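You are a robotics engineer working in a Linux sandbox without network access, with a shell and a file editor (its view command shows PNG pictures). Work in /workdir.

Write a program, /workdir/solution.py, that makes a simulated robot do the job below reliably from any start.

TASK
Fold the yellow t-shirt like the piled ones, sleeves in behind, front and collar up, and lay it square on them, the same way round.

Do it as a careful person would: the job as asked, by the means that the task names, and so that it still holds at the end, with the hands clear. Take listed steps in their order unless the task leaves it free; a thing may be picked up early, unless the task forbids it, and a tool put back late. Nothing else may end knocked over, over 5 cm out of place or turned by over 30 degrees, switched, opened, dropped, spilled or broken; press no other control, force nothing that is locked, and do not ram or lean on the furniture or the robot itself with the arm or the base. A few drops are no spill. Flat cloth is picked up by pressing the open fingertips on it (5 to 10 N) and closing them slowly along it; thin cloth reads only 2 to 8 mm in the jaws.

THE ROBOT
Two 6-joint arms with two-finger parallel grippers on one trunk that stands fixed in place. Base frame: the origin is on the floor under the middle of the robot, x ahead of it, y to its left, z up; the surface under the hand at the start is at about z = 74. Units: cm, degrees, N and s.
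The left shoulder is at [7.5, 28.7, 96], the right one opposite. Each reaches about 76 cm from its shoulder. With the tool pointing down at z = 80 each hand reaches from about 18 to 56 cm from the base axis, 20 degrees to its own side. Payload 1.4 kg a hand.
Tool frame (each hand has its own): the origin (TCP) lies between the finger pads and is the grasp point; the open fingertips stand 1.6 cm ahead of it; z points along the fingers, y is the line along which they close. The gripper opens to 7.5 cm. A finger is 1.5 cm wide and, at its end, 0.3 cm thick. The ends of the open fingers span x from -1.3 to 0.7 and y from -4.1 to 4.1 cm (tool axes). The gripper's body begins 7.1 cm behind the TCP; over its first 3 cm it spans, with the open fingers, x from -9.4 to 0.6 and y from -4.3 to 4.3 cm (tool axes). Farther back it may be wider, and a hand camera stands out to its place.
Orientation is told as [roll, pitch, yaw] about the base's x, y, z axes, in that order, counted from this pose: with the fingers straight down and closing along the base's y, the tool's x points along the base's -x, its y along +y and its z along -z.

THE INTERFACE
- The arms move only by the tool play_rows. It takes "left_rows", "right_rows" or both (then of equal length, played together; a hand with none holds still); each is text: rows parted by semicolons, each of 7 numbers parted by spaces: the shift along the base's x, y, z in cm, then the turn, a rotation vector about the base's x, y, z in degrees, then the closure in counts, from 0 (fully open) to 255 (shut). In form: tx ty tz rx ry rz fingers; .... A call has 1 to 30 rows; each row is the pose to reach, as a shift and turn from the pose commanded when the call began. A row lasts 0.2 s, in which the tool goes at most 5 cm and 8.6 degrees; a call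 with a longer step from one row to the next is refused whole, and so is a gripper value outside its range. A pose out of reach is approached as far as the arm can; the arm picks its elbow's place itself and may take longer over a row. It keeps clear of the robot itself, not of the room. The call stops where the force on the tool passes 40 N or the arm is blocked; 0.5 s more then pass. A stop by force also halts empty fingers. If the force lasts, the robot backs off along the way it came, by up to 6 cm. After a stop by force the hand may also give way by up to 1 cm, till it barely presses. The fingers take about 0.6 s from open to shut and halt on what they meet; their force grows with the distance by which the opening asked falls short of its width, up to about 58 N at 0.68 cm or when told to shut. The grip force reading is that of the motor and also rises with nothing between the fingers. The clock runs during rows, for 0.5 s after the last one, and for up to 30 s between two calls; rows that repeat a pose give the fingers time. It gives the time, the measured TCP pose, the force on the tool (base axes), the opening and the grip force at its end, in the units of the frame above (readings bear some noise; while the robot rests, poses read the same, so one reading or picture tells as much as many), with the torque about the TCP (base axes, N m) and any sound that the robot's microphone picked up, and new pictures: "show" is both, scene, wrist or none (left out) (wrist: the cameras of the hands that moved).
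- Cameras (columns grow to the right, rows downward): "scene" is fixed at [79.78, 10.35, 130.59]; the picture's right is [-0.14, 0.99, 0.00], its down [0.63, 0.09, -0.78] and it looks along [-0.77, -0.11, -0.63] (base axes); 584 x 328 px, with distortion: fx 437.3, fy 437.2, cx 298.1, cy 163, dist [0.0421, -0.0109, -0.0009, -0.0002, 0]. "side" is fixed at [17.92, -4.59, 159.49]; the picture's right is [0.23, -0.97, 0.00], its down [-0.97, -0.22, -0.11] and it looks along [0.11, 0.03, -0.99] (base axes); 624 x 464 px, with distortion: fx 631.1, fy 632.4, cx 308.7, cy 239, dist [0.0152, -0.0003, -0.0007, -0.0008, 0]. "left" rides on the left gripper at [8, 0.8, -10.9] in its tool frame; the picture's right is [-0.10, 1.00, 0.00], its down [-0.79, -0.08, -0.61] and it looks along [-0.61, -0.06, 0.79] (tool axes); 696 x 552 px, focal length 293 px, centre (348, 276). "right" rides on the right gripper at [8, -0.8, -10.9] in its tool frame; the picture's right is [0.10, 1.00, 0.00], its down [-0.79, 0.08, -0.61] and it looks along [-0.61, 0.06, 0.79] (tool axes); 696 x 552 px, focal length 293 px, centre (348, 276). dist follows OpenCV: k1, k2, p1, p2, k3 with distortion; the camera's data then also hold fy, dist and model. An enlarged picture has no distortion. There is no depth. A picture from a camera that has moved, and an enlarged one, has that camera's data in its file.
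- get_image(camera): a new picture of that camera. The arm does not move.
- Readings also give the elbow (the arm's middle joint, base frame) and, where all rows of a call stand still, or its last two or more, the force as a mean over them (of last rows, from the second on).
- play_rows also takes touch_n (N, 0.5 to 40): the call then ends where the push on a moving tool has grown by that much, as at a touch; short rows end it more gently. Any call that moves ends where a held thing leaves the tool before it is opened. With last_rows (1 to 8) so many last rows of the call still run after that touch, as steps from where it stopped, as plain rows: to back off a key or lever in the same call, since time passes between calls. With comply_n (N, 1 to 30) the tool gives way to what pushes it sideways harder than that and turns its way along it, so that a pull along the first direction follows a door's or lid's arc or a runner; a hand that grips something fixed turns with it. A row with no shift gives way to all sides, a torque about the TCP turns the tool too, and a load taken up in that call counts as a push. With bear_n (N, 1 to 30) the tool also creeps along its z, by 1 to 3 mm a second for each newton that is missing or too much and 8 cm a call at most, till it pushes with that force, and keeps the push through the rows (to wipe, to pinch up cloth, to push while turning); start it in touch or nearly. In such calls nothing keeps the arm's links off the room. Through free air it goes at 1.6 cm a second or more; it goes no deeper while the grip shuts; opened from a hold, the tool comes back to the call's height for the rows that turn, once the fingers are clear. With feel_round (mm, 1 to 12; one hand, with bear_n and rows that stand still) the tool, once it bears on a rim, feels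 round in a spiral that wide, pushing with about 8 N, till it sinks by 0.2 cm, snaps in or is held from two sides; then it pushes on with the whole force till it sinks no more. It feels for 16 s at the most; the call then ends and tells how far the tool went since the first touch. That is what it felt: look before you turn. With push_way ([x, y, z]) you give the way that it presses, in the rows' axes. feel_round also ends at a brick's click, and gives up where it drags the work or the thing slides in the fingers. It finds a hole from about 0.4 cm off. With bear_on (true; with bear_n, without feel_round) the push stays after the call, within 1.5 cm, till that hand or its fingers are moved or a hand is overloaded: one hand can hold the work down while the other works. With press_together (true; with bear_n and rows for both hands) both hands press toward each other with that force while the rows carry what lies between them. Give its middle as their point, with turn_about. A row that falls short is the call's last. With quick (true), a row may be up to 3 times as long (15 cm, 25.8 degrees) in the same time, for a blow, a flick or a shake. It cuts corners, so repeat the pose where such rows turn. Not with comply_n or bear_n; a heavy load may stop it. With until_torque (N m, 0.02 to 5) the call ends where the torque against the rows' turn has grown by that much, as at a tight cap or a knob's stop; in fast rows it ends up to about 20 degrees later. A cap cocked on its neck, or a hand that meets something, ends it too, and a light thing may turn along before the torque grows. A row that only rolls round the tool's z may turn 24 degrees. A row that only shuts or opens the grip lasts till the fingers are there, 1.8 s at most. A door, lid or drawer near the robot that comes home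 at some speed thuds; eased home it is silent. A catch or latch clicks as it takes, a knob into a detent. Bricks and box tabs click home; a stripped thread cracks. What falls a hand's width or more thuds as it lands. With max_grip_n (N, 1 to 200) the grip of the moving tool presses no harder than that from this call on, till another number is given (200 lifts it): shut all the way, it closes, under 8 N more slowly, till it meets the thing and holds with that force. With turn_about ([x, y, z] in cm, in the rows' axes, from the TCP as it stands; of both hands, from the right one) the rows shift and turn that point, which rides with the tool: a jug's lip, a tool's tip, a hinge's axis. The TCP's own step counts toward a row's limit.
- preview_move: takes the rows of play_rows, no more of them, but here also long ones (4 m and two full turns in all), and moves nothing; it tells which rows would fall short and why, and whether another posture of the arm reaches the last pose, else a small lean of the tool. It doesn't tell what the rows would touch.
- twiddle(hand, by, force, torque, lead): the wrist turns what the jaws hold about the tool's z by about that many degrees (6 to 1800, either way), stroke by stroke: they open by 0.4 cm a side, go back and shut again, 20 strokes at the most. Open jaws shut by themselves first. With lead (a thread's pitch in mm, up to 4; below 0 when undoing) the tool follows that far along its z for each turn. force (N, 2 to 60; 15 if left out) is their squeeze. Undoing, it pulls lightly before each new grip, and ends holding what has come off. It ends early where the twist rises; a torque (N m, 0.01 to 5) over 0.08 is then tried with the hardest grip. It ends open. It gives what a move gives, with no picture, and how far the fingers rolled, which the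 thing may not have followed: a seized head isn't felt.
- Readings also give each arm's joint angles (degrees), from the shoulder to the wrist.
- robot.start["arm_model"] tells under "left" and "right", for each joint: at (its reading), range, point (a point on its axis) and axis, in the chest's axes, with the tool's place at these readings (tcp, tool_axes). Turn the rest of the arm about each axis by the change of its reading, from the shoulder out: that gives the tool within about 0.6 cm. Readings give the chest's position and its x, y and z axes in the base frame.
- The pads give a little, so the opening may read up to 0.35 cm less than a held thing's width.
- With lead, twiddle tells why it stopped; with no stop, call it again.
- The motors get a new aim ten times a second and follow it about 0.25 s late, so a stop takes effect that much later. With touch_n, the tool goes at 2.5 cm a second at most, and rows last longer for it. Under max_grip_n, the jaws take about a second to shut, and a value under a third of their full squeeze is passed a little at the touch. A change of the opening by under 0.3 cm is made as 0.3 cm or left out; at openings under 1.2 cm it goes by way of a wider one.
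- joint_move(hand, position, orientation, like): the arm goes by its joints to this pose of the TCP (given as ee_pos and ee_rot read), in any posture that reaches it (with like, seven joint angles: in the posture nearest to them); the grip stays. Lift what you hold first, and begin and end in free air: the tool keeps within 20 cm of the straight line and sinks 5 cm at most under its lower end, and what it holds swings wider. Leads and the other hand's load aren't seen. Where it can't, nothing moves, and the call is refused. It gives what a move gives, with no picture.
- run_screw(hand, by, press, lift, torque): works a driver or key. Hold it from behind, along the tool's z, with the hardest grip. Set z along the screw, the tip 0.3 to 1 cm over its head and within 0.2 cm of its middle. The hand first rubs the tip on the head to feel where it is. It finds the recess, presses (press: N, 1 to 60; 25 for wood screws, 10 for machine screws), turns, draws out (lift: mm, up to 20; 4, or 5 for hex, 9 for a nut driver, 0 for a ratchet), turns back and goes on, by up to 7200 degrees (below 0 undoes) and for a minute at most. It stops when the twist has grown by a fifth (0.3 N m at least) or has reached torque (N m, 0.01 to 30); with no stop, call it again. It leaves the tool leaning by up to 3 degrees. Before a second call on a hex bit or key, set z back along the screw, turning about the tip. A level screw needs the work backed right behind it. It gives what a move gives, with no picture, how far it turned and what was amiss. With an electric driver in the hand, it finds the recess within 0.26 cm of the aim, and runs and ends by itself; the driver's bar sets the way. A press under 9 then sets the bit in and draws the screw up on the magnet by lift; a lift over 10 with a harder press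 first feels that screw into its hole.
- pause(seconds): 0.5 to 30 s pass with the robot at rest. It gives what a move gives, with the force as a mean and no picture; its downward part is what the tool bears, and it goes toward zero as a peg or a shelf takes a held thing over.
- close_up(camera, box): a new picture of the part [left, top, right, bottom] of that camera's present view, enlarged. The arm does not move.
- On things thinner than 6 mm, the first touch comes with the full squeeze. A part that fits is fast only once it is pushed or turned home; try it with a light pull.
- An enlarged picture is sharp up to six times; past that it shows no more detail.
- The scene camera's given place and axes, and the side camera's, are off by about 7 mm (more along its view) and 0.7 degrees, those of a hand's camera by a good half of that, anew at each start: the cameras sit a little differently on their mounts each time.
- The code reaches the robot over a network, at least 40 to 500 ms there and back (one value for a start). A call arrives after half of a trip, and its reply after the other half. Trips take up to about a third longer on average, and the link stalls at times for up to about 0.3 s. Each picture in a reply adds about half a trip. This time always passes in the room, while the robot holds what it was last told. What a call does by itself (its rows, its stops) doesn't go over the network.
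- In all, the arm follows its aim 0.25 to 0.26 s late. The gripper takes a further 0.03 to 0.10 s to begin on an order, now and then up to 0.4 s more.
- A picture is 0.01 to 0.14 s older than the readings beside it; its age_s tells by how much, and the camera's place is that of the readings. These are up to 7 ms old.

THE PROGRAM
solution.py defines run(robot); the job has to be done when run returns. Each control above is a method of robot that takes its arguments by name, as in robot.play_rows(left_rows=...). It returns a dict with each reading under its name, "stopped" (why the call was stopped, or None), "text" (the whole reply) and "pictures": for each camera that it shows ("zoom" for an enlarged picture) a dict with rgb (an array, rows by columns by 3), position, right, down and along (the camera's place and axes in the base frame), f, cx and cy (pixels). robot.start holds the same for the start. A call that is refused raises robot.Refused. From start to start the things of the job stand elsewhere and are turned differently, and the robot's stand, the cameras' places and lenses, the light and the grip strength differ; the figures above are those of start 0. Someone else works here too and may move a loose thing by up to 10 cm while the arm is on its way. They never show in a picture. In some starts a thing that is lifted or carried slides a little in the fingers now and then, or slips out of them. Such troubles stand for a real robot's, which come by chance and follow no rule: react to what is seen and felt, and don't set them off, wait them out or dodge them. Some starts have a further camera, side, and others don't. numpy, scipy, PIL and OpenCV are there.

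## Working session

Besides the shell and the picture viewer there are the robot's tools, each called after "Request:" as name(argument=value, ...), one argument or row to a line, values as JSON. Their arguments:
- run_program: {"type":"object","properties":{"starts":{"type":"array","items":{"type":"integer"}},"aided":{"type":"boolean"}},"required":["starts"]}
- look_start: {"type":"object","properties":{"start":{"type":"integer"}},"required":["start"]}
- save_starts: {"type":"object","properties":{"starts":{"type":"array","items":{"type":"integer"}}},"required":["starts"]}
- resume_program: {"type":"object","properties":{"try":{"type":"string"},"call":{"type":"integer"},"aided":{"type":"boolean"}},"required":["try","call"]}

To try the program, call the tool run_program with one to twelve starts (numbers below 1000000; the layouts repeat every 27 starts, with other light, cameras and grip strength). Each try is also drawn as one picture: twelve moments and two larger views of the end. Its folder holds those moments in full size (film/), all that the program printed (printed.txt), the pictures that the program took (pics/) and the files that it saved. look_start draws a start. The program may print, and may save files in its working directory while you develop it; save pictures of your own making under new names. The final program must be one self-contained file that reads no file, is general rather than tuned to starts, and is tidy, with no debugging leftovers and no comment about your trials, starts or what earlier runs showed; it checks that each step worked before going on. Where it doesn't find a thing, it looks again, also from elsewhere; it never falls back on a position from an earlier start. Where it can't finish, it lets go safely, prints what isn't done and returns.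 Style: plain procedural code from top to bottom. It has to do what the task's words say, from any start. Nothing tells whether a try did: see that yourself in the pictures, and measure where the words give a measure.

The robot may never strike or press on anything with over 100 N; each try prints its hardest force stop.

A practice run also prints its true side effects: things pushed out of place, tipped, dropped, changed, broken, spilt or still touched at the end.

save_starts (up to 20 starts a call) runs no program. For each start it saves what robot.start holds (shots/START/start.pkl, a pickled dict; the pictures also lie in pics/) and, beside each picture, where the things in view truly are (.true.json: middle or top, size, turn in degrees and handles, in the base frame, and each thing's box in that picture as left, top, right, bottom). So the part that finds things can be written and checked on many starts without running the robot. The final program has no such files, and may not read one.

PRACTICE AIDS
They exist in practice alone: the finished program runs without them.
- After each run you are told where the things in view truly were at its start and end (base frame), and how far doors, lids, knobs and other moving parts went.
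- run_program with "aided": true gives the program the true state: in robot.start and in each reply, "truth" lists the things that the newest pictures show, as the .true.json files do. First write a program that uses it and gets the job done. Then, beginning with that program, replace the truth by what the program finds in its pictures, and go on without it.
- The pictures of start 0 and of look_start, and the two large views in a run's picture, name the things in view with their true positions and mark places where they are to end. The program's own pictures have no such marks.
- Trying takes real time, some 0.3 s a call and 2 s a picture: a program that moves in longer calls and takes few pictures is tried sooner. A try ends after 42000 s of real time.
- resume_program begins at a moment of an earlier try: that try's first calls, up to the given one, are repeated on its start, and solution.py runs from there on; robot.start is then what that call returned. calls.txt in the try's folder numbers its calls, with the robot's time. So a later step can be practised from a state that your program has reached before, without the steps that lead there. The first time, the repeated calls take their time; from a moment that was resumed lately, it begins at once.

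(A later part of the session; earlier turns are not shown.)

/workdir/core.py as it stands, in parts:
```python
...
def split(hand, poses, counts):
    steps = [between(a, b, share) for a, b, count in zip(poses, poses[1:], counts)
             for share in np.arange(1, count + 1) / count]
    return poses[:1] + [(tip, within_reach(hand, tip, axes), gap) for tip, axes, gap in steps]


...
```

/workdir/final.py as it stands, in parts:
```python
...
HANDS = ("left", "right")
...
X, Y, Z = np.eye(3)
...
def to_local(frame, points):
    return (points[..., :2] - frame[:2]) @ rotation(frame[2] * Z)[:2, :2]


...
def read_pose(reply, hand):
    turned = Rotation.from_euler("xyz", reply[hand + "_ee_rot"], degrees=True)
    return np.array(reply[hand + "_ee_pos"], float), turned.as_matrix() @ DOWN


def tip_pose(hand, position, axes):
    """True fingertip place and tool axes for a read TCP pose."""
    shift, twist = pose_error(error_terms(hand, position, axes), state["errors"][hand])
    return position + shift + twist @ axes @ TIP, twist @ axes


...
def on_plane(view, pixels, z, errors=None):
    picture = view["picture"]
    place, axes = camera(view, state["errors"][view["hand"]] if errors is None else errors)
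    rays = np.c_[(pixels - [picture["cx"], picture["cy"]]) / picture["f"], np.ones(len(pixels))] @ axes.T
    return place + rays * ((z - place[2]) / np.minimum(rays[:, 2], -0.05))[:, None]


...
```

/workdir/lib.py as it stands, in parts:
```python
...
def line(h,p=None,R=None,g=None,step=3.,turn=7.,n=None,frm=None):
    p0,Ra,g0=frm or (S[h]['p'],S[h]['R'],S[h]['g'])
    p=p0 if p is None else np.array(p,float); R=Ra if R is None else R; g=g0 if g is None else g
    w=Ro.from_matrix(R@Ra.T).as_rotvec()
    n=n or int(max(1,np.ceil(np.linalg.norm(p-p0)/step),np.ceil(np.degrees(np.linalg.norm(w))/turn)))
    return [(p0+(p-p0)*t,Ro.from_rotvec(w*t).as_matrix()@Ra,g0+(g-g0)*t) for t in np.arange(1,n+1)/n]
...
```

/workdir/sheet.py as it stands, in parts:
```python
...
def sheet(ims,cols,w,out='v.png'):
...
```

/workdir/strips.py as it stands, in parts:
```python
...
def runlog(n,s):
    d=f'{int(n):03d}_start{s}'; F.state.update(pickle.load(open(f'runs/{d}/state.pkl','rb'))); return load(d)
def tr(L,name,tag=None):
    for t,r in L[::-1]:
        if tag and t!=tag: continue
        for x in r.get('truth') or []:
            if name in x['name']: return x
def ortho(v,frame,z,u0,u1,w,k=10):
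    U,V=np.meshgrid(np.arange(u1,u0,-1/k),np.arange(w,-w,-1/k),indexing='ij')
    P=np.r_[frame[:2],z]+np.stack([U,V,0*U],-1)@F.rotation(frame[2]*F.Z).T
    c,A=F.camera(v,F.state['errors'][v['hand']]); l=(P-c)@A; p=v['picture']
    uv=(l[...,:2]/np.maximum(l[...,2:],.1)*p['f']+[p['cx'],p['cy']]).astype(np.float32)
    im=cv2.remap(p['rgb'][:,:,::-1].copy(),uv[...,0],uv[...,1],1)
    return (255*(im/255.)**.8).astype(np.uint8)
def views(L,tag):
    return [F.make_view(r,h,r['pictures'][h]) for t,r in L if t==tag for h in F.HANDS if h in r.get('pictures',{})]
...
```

```bash
cd /workdir && python3 slv.py 021 | cut -c1-230; grep -h variant runs/021_*/trace.txt | tr '\n' ';'; echo; grep -E "STOP=|MOVED|FAILED|LAY BACK|    ! " runs/021_*/trace.txt | cut -c1-220 | head -20; cat > fin.py <<'E'
"""Final packets: one ortho view each, merged from the two inspection views, with the pile's true box."""
import sys,re,glob
from strips import *
ims=[]
for a in sys.argv[2:]:
    n,_,ss=a.partition(':')
    for s in (ss.split(',') if ss else [d.split('start')[1] for d in sorted(glob.glob(f'runs/{int(n):03d}_start*'))]):
        L=runlog(n,s); vs=views(L,'after3')[-2:]
        if not vs: continue
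        B=tr(L,'blue','after3'); f=np.r_[B['centre'][:2],B['yaw']+90]
        v=min(vs,key=lambda v:abs(F.to_local(f,v['picture']['position'])[1]))
        im=ortho(v,f,79.5,-14,14,14,12); cv2.rectangle(im,(168-108,168-119),(168+108,168+119),(0,255,0),1)
        ims.append((im,f'{n}:{s} '+' '.join(re.findall(r'variant (.*)',open(f'runs/{int(n):03d}_start{s}/trace.txt').read()))))
c=int(sys.argv[1]); sheet.sheet(ims,c,min(1600//c,400))
E
python3 fin.py 4 021
```

```text
021: 10 |1 e-30.0 hemR -1.5 slR[ 31.6   5.7] top 2.0 |2 e -7.330.0 hemL  3.7 hemR  1.3 slR[ 31.9   6.4] slL[ 32.7  -1.6] top 2.6 |3 nk -1.4 hem[  3.4  -3.0] sl[  2.5  -1.0] ext[  9.0 -10.3]
021: 12 |1 e -6.4 hemR  0.2 slR[ 32.5   5.6] top 2.2 |2 e -6.2 8.8 hemL  1.6 hemR -0.9 slR[ 32.4   5.4] slL[ 32.5  -4.2] top 2.8 |3 nk -0.3 hem[  8.1  -1.3] sl[  2.3  -3.1] ext[  9.1  -9.1]
021: 13 |1 e -6.5 hemR  1.3 slR[ 32.2   7.2] top 1.9 |2 e -5.5 8.5 hemL  2.8 hemR  1.9 slR[ 32.7   8.4] slL[ 31.6  -3.1] top 2.5 |3 nk -1.9 hem[  3.6  -0.7] sl[  3.8  -4.2] ext[  8.2  -9.5]
021: 15 |1 e -6.2 hemR  0.5 slR[ 32.2   7.3] top 2.1 |2 e -6.2 9.0 hemL  4.1 hemR -0.5 slR[ 31.8   7.0] slL[ 30.2  -4.7] top 2.5 |3 nk  0.4 hem[  9.2   1.2] sl[  2.4  -4.4] ext[  8.2  -7.9]
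021: 16 |1 e -7.0 hemR -1.3 slR[ 31.1   6.6] top 2.3 |2 e -6.5 8.3 hemL  3.4 hemR -0.7 slR[ 31.5   7.1] slL[ 31.6  -4.3] top 2.5 |3 nk -0.3 hem[  8.9  -0.4] sl[  0.9  -3.1] ext[  7.4  -7.6]
021: 19 |1 e -6.6 hemR -2.0 slR[ 28.1   5.3] top 2.1 |2 e -6.5 8.7 hemL  4.1 hemR -0.5 slR[ 28.0   5.3] slL[ 32.2  -3.0] top 2.8 |3 nk -2.7 hem[  4.7  -6.8] sl[  2.4  -5.2] ext[  7.5  -8.3]
021:  2 |1 e -7.0 hemR -0.3 slR[ 32.5   3.9] top 2.2 |2 e -6.6 8.4 hemL -0.5 hemR -2.9 slR[ 32.6   3.4] slL[ 33.2  -3.6] top 2.7 |3 nk  0.1 hem[  2.9  -0.5] sl[  2.1  -1.0] ext[ 10.5  -9.6]
021: 20 |1 e -6.9 hemR -2.1 slR[ 30.7   6.3] top 2.3 |2 e -6.3 8.5 hemL  2.7 hemR -1.8 slR[ 30.7   6.7] slL[ 31.9  -4.5] top 2.6 |3 nk  1.7 hem[  4.4  -0.4] sl[  1.5  -3.5] ext[  9.5  -7.7]
021: 25 |1 e -6.7 hemR  0.4 slR[ 32.7   6.0] top 2.1 |2 e -6.5 9.2 hemL  1.4 hemR -0.4 slR[ 31.9   5.8] slL[ 33.1  -2.6] top 2.8 |3 nk -0.3 hem[  2.3  -1.6] sl[  1.1   0.6] ext[ 10.1  -9.1]
021:  3 |1 e -6.5 hemR  0.8 slR[ 31.9   6.2] top 2.1 |2 e -5.9 8.6 hemL  0.9 hemR -1.9 slR[ 31.9   5.5] slL[ 32.8  -4.2] top 3.9 |3 nk -0.7 hem[  0.8  -2.5] sl[  2.2  -3.5] ext[  8.7  -9.9]
021:  7 |1 e -6.6 hemR  0.6 slR[ 32.1   5.5] top 1.9 |2 e -6.7 8.5 hemL  1.5 hemR -0.9 slR[ 32.1  -1.4] slL[ 31.7  -0.9] top 2.6 |3 nk  0.1 hem[  4.9  -1.5] sl[ -0.3   0.6] ext[ 10.3  -8.1]
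021:  8 |1 e -6.7 hemR  0.1 slR[ 32.5   5.9] top 2.1 |2 e -6.3 8.4 hemL  1.4 hemR -0.7 slR[ 32.0   5.9] slL[ 31.6  -3.0] top 2.5 |3 nk  0.1 hem[  2.1  -1.3] sl[  1.7  -3.6] ext[  9.5  -9.3]
variant 1 22;variant 1 15;variant 0 15;variant 0 22;variant 0 15;variant 1 15;variant 1 22;variant 0 22;variant 0 22;variant 0 15;variant 1 15;variant 1 22;
runs/021_start10/trace.txt:#51 [hover2] pause n=0 t=86.2 real=1495 STOP=stopped (left hand): the force on the tool passed its limit at 40 N (the readings are from after the stop); the commanded pose is now the measured o
runs/021_start20/trace.txt:    ! right hand out of reach, approached as far as the arm can: row 7 (row 7: the arm would meet the robot's body; short by 0.9 cm and 3.0 degrees)
```

View /workdir/v.png

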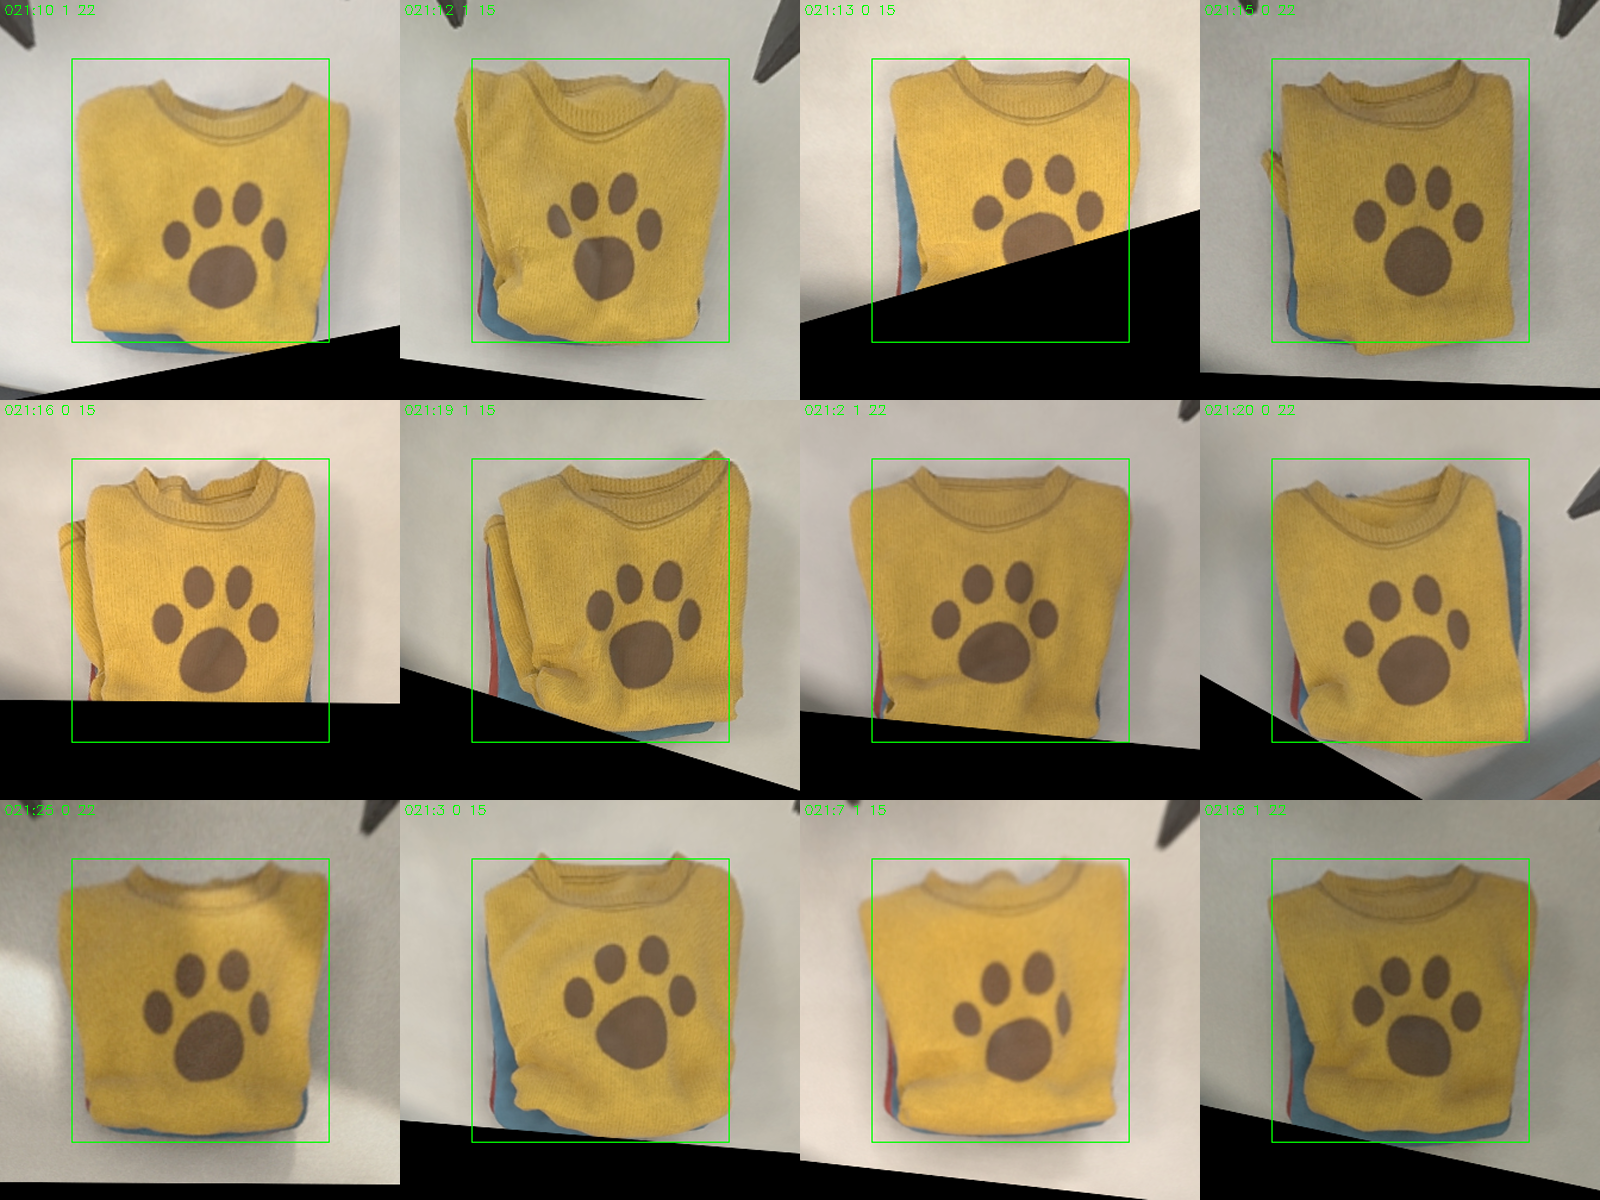

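```bash
cd /workdir && cat > raw.py <<'E'
import sys
from strips import *
ims=[]; tag=sys.argv[1]; idx=int(sys.argv[2])
for a in sys.argv[4:]:
    n,ss=a.split(':')
    for s in ss.split(','):
        v=views(runlog(n,s),tag)[idx]; p=v['shirt'][0]; c=(p.min(0)+p.max(0))/2; r=int((p.max(0)-p.min(0)).max()/2+12)
        im=cv2.getRectSubPix(v['picture']['rgb'][:,:,::-1].copy(),(2*r,2*r),tuple(map(float,c))); ims.append(((255*(im/255.)**.85).astype(np.uint8),f'{n}:{s}'))
sheet.sheet(ims,int(sys.argv[3]),1600//int(sys.argv[3]),'v2.png')
E
python3 raw.py after3 -2 4 021:3,8,12,19,2,25,15,16; cat > wid.py <<'E'
import sys,re,glob
from strips import *
np.set_printoptions(precision=1,suppress=True,linewidth=220,formatter={'float':lambda x:f'{x:5.1f}'})
def prof(vs,f,z,us):
    out=[]
    E=[(F.to_local(f,F.on_plane(v,v['shirt'][1],z)),F.to_local(f,v['picture']['position'])[1]) for v in vs]
    for sg in(1,-1):
        row=[]
        for u in us:
            c=[(-sg*cam,np.percentile(sg*e[m,1],70)) for e,cam in E for m in [(abs(e[:,0]-u)<1.3)&(sg*e[:,1]>3)] if m.sum()>3]
            row.append(min(c)[1] if c else np.nan)
        out.append(row)
    return np.array(out)
def ang(r,h): return F.Rotation.from_matrix(F.tip_pose(h,*F.read_pose(r,h))[1]@F.DOWN).as_euler('ZXY',degrees=True)
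for a in sys.argv[1:]:
    n,_,ss=a.partition(':')
    for s in (ss.split(',') if ss else [d.split('start')[1] for d in sorted(glob.glob(f'runs/{int(n):03d}_start*'))]):
        L=runlog(n,s); T=open(f'runs/{int(n):03d}_start{s}/trace.txt').read(); B=tr(L,'blue','after3')
        if not B: continue
        f2=np.array(re.findall(r'located \[(.*?)\]',T)[-1].split(),float); f=np.r_[B['centre'][:2],B['yaw']+90]
        a=prof(views(L,'after2')[-2:],f2,74.6,(2.5,19,33.5)); b=prof(views(L,'after3')[-2:],f,79.3,(-6.5,-3,1,5.5))
        P=[r for t,r in L if t=='pinch3'][-1]; g=[F.to_local(f2,F.tip_pose(h,*F.read_pose(P,h))[0])[1] for h in F.HANDS]
        print(f'{n}:{s:>3}',*re.findall(r'variant (.*)',T),'strip',a.sum(0),'margin',np.array([a[0,1]-g[0],a[1,1]+g[1]]),'final L',b[0],'R',b[1],'W',b.sum(0),'th',P['left_finger_gap'],P['right_finger_gap'])
E
python3 wid.py 021 018
```

```text
021: 10 1 22 strip [ 13.2  15.7  17.3] margin [  3.9   2.7] final L [  7.9   7.7   8.4   8.9] R [  8.4   9.2   9.8  10.3] W [ 16.3  16.9  18.2  19.2] th 0.67 0.59
021: 12 1 15 strip [ 15.6  17.3  15.8] margin [  4.9   4.1] final L [  7.5   8.3   9.3  10.0] R [  7.2   7.6   8.4   8.7] W [ 14.7  16.0  17.7  18.7] th 0.44 0.57
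021: 13 0 15 strip [ 13.7  14.1  15.0] margin [  3.4   2.4] final L [  nan   nan   nan   7.4] R [  8.7   9.3   9.5   9.7] W [  nan   nan   nan  17.1] th 0.62 0.62
021: 15 0 22 strip [ 15.3  16.2  14.8] margin [  4.2   4.0] final L [  nan   7.5   9.4   8.0] R [  7.8   7.6   7.8   7.9] W [  nan  15.2  17.2  15.9] th 0.66 0.66
021: 16 0 15 strip [ 14.8  14.9  14.8] margin [  3.7   2.9] final L [  7.7   8.5   9.4   9.3] R [  7.6   7.9   7.9   8.0] W [ 15.3  16.4  17.3  17.3] th 0.73 0.69
021: 19 1 15 strip [ 15.3  15.5  16.4] margin [  4.3   3.0] final L [  nan   nan   nan   8.0] R [ 10.0  10.0  10.3  10.5] W [  nan   nan   nan  18.5] th 0.63 0.63
021:  2 1 22 strip [ 13.3  15.0  16.6] margin [  3.9   3.0] final L [  7.6   8.6   9.6  10.5] R [  7.0   7.7   8.5   9.1] W [ 14.6  16.3  18.1  19.6] th 0.65 0.58
021: 20 0 22 strip [ 15.0  14.8  14.8] margin [  3.7   2.8] final L [  7.8   8.6   8.6   9.0] R [  8.7   8.2   nan   6.7] W [ 16.5  16.8   nan  15.7] th 0.76 0.7
021: 25 0 22 strip [ 13.4  16.7  18.4] margin [  4.4   3.9] final L [  8.1   8.4   9.5   9.9] R [  7.6   7.8   nan   8.9] W [ 15.6  16.2   nan  18.8] th 0.77 0.58
021:  3 0 15 strip [ 13.9  14.9  15.5] margin [  3.8   2.5] final L [  nan   nan   nan   8.0] R [  9.1   9.4   9.6   9.9] W [  nan   nan   nan  17.9] th 0.44 0.66
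021:  7 1 15 strip [ 14.4  15.4  16.2] margin [  4.2   3.1] final L [  nan   7.7   8.8   9.9] R [  8.0   8.2   8.6   8.9] W [  nan  15.9  17.4  18.8] th 0.72 0.6
021:  8 1 22 strip [ 14.1  14.9  15.8] margin [  3.8   2.8] final L [  nan   nan   8.1   9.3] R [  7.9   8.5   8.9   9.5] W [  nan   nan  17.0  18.8] th 0.59 0.53
018: 12 1 30 strip [ 13.6  17.3  17.2] margin [  4.6   5.0] final L [  8.9   9.2   9.9  10.3] R [  7.2   7.8   8.6   9.5] W [ 16.1  17.0  18.5  19.7] th 0.62 0.62
018: 19 10 20 strip [  nan  15.9  16.1] margin [  3.7   4.6] final L [  6.3   nan   nan   8.0] R [ 10.0  10.0  10.3  10.4] W [ 16.3   nan   nan  18.5] th 0.66 0.73
018:  2 5 30 strip [ 13.5  15.8  17.1] margin [  3.8   4.4] final L [  8.9   8.7   9.0   9.3] R [  7.0   7.8   8.5   9.4] W [ 15.9  16.5  17.6  18.6] th 0.61 0.68
018: 20 7 30 strip [ 16.1  17.9  17.2] margin [  5.6   4.8] final L [  7.4   7.9   8.2   8.4] R [  8.2   nan   nan   8.1] W [ 15.7   nan   nan  16.5] th 0.62 0.65
018: 22 2 20 strip [  nan  14.6  15.4] margin [  2.8   3.8] final L [  8.7   8.8   9.3   9.9] R [  6.3   6.8   7.4   8.0] W [ 15.0  15.6  16.7  17.9] th 0.68 0.62
018: 25 3 30 strip [ 13.5  15.9  18.4] margin [  3.9   4.4] final L [  8.2   9.1   9.8   9.9] R [  7.5   7.6   nan   9.2] W [ 15.6  16.7   nan  19.0] th 0.65 0.6
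018:  3 6 20 strip [ 17.8  16.2  18.8] margin [  3.8   4.5] final L [  nan   nan   nan   8.6] R [  9.2  10.1  11.0  11.1] W [  nan   nan   nan  19.7] th 0.61 0.63
018:  5 11 30 strip [ 16.2  16.6  17.1] margin [  3.9   5.2] final L [  7.5   7.5   8.0   7.5] R [  8.2   8.6   9.1   9.8] W [ 15.7  16.1  17.1  17.3] th 0.75 0.66
018:  8 4 20 strip [ 17.2  16.8  16.5] margin [  4.0   5.0] final L [  7.7   8.1   8.9   9.7] R [  8.2   9.3  10.6  10.2] W [ 15.9  17.4  19.5  19.9] th 0.67 0.59
```

View /workdir/v2.png

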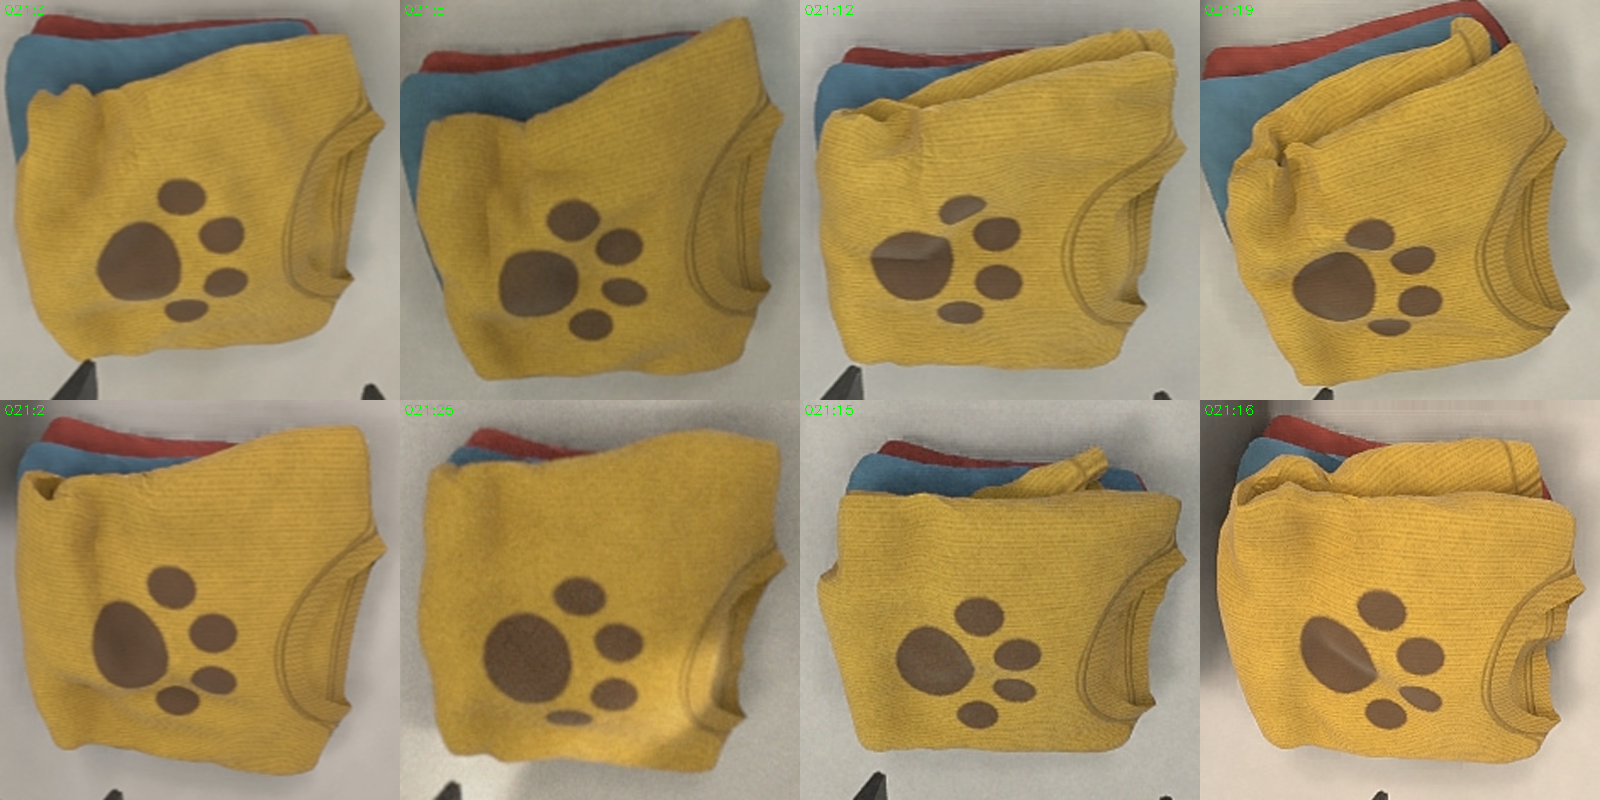

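```bash
cd /workdir && cat > st2.py <<'E'
"""Strips: each half from the camera on its own side."""
import sys,re,glob
from strips import *
ims=[]; tag=sys.argv[1]
for a in sys.argv[3:]:
    n,_,ss=a.partition(':')
    for s in (ss.split(',') if ss else [d.split('start')[1] for d in sorted(glob.glob(f'runs/{int(n):03d}_start*'))]):
        L=runlog(n,s); vs=views(L,tag)[-2:]; T=open(f'runs/{int(n):03d}_start{s}/trace.txt').read()
        m=re.findall(r'located \[(.*?)\] \[(.*?), (.*?)\]',T)[-1 if tag=='after2' else -2]; f=np.array(m[0].split(),float)
        a_,b_=(ortho(v,f,74.8,-2,42,12,10) for v in vs); im=np.hstack([a_[:,:110],b_[:,110:]])
        for e in (-8,8): cv2.line(im,(120-10*e,0),(120-10*e,440),(0,255,0),1)
        ims.append((im,f'{s}'))
sheet.sheet(ims,int(sys.argv[2]),1560//int(sys.argv[2]))
E
python3 st2.py after2 6 021; sed -n '/#49 /,/#53 /p' runs/021_start10/trace.txt | cut -c1-200
```

```text
(no output)
```

View /workdir/v.png

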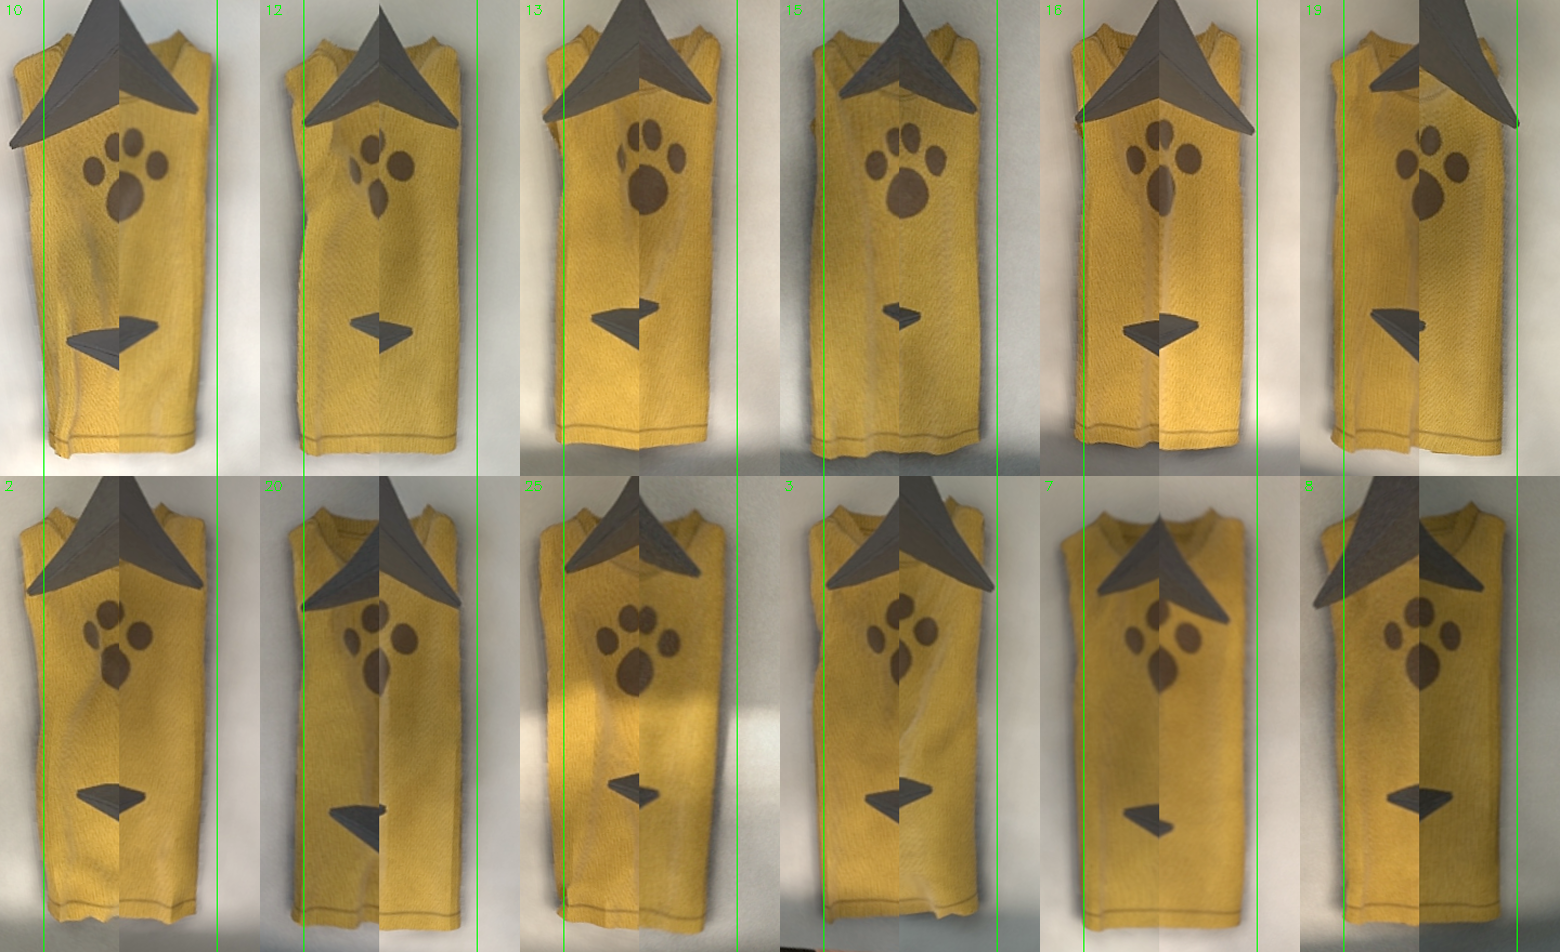

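```bash
cd /workdir && grep -A3 "STOP=" runs/021_start10/trace.txt | cut -c1-250; grep -B4 "STOP=" runs/021_start10/trace.txt | head -4 | cut -c1-200; cat > asg.py <<'E'
import sys,re,glob
from strips import *
np.set_printoptions(precision=1,suppress=True,linewidth=220,formatter={'float':lambda x:f'{x:5.1f}'})
def ang(r,h): return F.Rotation.from_matrix(F.tip_pose(h,*F.read_pose(r,h))[1]@F.DOWN).as_euler('ZXY',degrees=True)
rows=[]
for a in sys.argv[1:]:
    n,_,ss=a.partition(':')
    for s in (ss.split(',') if ss else [d.split('start')[1] for d in sorted(glob.glob(f'runs/{int(n):03d}_start*'))]):
        L=runlog(n,s); T=open(f'runs/{int(n):03d}_start{s}/trace.txt').read()
        loc=[np.array(x.split(),float) for x in re.findall(r'frame \[(.*?)\]',T)+re.findall(r'located \[(.*?)\]',T)][-3:]
        out=f'{n}:{s:>3} xy{loc[0][:2]}'
        for k,side in((1,-1),(2,1)):
            P=[r for t,r in L if t==f'pinch{k}']; tips={h:F.tip_pose(h,*F.read_pose(P[-1],h))[0] for h in F.HANDS}; far=max(F.HANDS,key=lambda h:tips[h][0]); near=F.HANDS[far=='left']
            # ridge place against the true shirt
            Y0=tr([(t,r) for t,r in L if t==f'hover{k}'],'yellow') ; Y=tr(L,'yellow',f'after{k}'); vs=views(L,f'after{k}')[-2:]; f=loc[k]
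            e=F.to_local(f,F.on_plane(vs[side<0],vs[side<0]['shirt'][1],74.6)); nk=F.to_local(f,np.array(Y['neck']))[1]
            ed=[np.percentile(side*(e[m,1]-nk),70) if m.any() else np.nan for u in (2.5,19,35) for m in [(abs(e[:,0]-u)<1.5)&(side*e[:,1]>3)]]
            c=F.to_local(f,np.array(Y['own_corners']))[:,1]-nk
            g=[side*F.to_local(loc[k-1],tips[h])[1] for h in(near,far)]
            out+=f" | far {far[0]} tips{np.array(g)} th {P[-1][near+'_finger_gap']:.2f} {P[-1][far+'_finger_gap']:.2f} edge{np.array(ed)} mat{np.array([(15.1+side*c[int(side<0)])/2,(23.3+side*c[2+(side>0)])/2])}"
        rows.append(out)
print('\n'.join(sorted(rows,key=lambda o:re.findall(r'far (\w)',o))))
E
python3 asg.py 021 018:22,5,20,2,19,12,25,3,8,16,13
```

```text
#51 [hover2] pause n=0 t=86.2 real=1495 STOP=stopped (left hand): the force on the tool passed its limit at 40 N (the readings are from after the stop); the commanded pose is now the measured one
    l tip=[55.97  2.73 79.62] rot=[ -1.5 -26.   -1.9] F=[-9.86, 5.9, -0.79] gap=4.1 g=0.1
    r tip=[ 28.04 -18.26  86.95] rot=[-0.1  9.5  2.6] F=[2.84, 0.71, -0.08] gap=4.1 g=0.0
#53 [pinch2] play_rows n=5 t=89.2 real=1537
grips ('left', 'right') {'left': array([ -0.,  -0., -20.]), 'right': array([-0.,  0.,  9.])} [  0. -32.  -6.] 1.6
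#50 [hover2] play_rows n=13 t=84.3 real=1490
    l tip=[57.25  1.87 81.19] rot=[ -3.4 -29.3  -1.5] F=[-6.5, 4.1, -0.6] gap=4.1 g=0.1
    r tip=[ 27.95 -18.37  87.01] rot=[-0.3  9.6  3.2] F=[2.8, 0.7, -0.8] gap=4.1 g=0.0
021: 16 xy[ 19.0   8.9] | far l tips[  7.9   7.8] th 0.33 0.33 edge[  nan   7.8   7.1] mat[  8.2   8.4] | far l tips[  9.3   9.5] th 0.33 0.33 edge[  7.3   7.0   7.5] mat[  9.2   9.5]
021: 19 xy[ 21.3   5.4] | far l tips[  8.1   8.1] th 0.32 0.32 edge[  nan   7.3   nan] mat[  8.5   9.0] | far l tips[  9.2   9.3] th 0.28 0.42 edge[  8.6   8.7   8.8] mat[  9.6  10.2]
021: 20 xy[ 21.5  12.1] | far l tips[  7.9   7.9] th 0.32 0.35 edge[  nan   7.3   6.1] mat[  8.6   8.5] | far l tips[  9.3   9.4] th 0.35 0.35 edge[  7.9   7.5   8.1] mat[  8.9   9.4]
018: 22 xy[ 27.2   2.1] | far l tips[  7.9   8.1] th 0.32 0.32 edge[  7.4   7.3   6.4] mat[  8.3   8.9] | far l tips[  9.1   9.5] th 0.32 0.36 edge[  7.7   7.5   7.9] mat[  8.9  10.5]
018:  5 xy[ 20.8  15.8] | far l tips[  8.0   7.8] th 0.34 0.32 edge[  nan   8.2   6.8] mat[  8.8   8.3] | far l tips[  9.4   9.4] th 0.37 0.36 edge[  8.5   8.3   8.5] mat[  9.6  10.1]
018: 20 xy[ 21.5  12.1] | far l tips[  8.0   7.9] th 0.32 0.35 edge[  nan   nan   6.5] mat[  8.6   8.5] | far l tips[  9.4   9.3] th 0.35 0.35 edge[  8.7   nan   8.3] mat[  9.6   9.4]
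018: 19 xy[ 21.3   5.3] | far l tips[  8.1   8.2] th 0.32 0.35 edge[  nan   6.9   nan] mat[  8.3   7.8] | far l tips[  9.3   9.5] th 0.32 0.42 edge[  8.9   8.5   8.8] mat[ 10.1  10.1]
018: 16 xy[ 19.0   9.0] | far l tips[  7.9   7.8] th 0.33 0.36 edge[  nan   7.8   7.1] mat[  8.2   8.4] | far l tips[  9.1   9.5] th 0.33 0.36 edge[  6.8   6.7   7.6] mat[  8.7   9.2]
021: 10 xy[ 22.8  -0.9] | far r tips[  7.9   8.1] th 0.38 0.30 edge[  7.4   7.9   8.4] mat[  8.2   8.8] | far l tips[  8.8   9.7] th 0.34 0.34 edge[  5.7   7.3   8.9] mat[  8.6  10.7]
021: 12 xy[ 24.5   2.4] | far r tips[  7.8   7.9] th 0.31 0.31 edge[  5.1   6.7   7.4] mat[  7.4   8.9] | far l tips[  9.2   9.3] th 0.34 0.31 edge[  7.0   nan   8.3] mat[  8.3   9.6]
021: 13 xy[ 20.2   4.6] | far r tips[  7.7   7.9] th 0.34 0.34 edge[  6.1   6.7   7.3] mat[  6.9   8.0] | far l tips[  9.2   9.3] th 0.34 0.32 edge[  7.7   7.6   8.5] mat[  9.0  10.1]
021:  2 xy[ 20.3   0.9] | far r tips[  7.8   7.8] th 0.32 0.29 edge[  5.9   7.8   9.3] mat[  7.7   9.7] | far l tips[  9.2   9.4] th 0.29 0.32 edge[  5.1   5.9   7.6] mat[  7.3   9.9]
021: 25 xy[ 23.0   2.9] | far r tips[  7.7   8.0] th 0.31 0.31 edge[  5.1   6.7   7.5] mat[  7.3   8.6] | far l tips[  9.2   9.5] th 0.34 0.36 edge[  7.5   8.5   9.1] mat[  8.2  10.4]
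021:  3 xy[ 18.5  -1.3] | far r tips[  7.8   8.0] th 0.34 0.31 edge[  6.2   7.2   8.2] mat[  7.2   8.6] | far l tips[  9.1   9.6] th 0.22 0.36 edge[  6.1   7.2   7.4] mat[  8.0   9.6]
021:  7 xy[ 26.3  -0.5] | far r tips[  7.9   7.8] th 0.28 0.28 edge[  nan   7.2   7.7] mat[  7.2   8.9] | far l tips[  9.3   9.2] th 0.32 0.33 edge[  7.2   7.9   9.0] mat[  8.3  11.2]
021:  8 xy[ 20.8   0.1] | far r tips[  7.7   8.0] th 0.31 0.28 edge[  nan   7.6   8.2] mat[  7.5   8.7] | far l tips[  9.3   9.5] th 0.31 0.34 edge[  6.3   7.1   8.2] mat[  8.2  10.2]
018:  2 xy[ 20.2   0.9] | far r tips[  7.7   7.8] th 0.32 0.29 edge[  nan   7.5   9.3] mat[  7.3  10.1] | far l tips[  9.2   9.4] th 0.25 0.32 edge[  5.1   6.6   7.6] mat[  6.9  10.3]
018: 12 xy[ 24.5   2.4] | far r tips[  7.8   7.8] th 0.34 0.29 edge[  4.7   6.6   7.9] mat[  6.7   9.0] | far l tips[  9.1   9.4] th 0.31 0.34 edge[  5.3   6.2   8.3] mat[  7.7   9.8]
018: 25 xy[ 23.0   2.8] | far r tips[  7.8   8.0] th 0.31 0.29 edge[  5.7   6.3   7.9] mat[  7.3   8.5] | far l tips[  9.4   9.4] th 0.29 0.34 edge[  5.6   7.3   9.3] mat[  6.9  10.3]
018:  3 xy[ 18.4  -1.3] | far r tips[  7.9   8.1] th 0.32 0.29 edge[  7.2   7.2   8.2] mat[  9.5   8.5] | far l tips[  9.0   9.6] th 0.32 0.34 edge[  nan   6.9   8.1] mat[  8.4   9.6]
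018: 13 xy[ 20.3   4.5] | far r tips[  7.9   7.9] th 0.34 0.34 edge[  5.7   6.6   7.2] mat[  7.2   7.8] | far l tips[  9.2   9.4] th 0.31 0.35 edge[  6.9   6.4   8.5] mat[  8.9   9.5]
021: 15 xy[ 20.8  -5.9] | far r tips[  7.9   7.9] th 0.38 0.29 edge[  6.1   6.6   7.1] mat[  7.3   8.0] | far r tips[  9.4   9.4] th 0.29 0.33 edge[  7.5   7.6   7.3] mat[  9.6   9.3]
018:  8 xy[ 20.8   0.0] | far r tips[  7.7   8.0] th 0.31 0.28 edge[  6.5   7.8   8.1] mat[  7.7   8.5] | far r tips[  9.5   9.6] th 0.31 0.31 edge[  8.2   7.5   7.0] mat[ 10.3  10.7]
```

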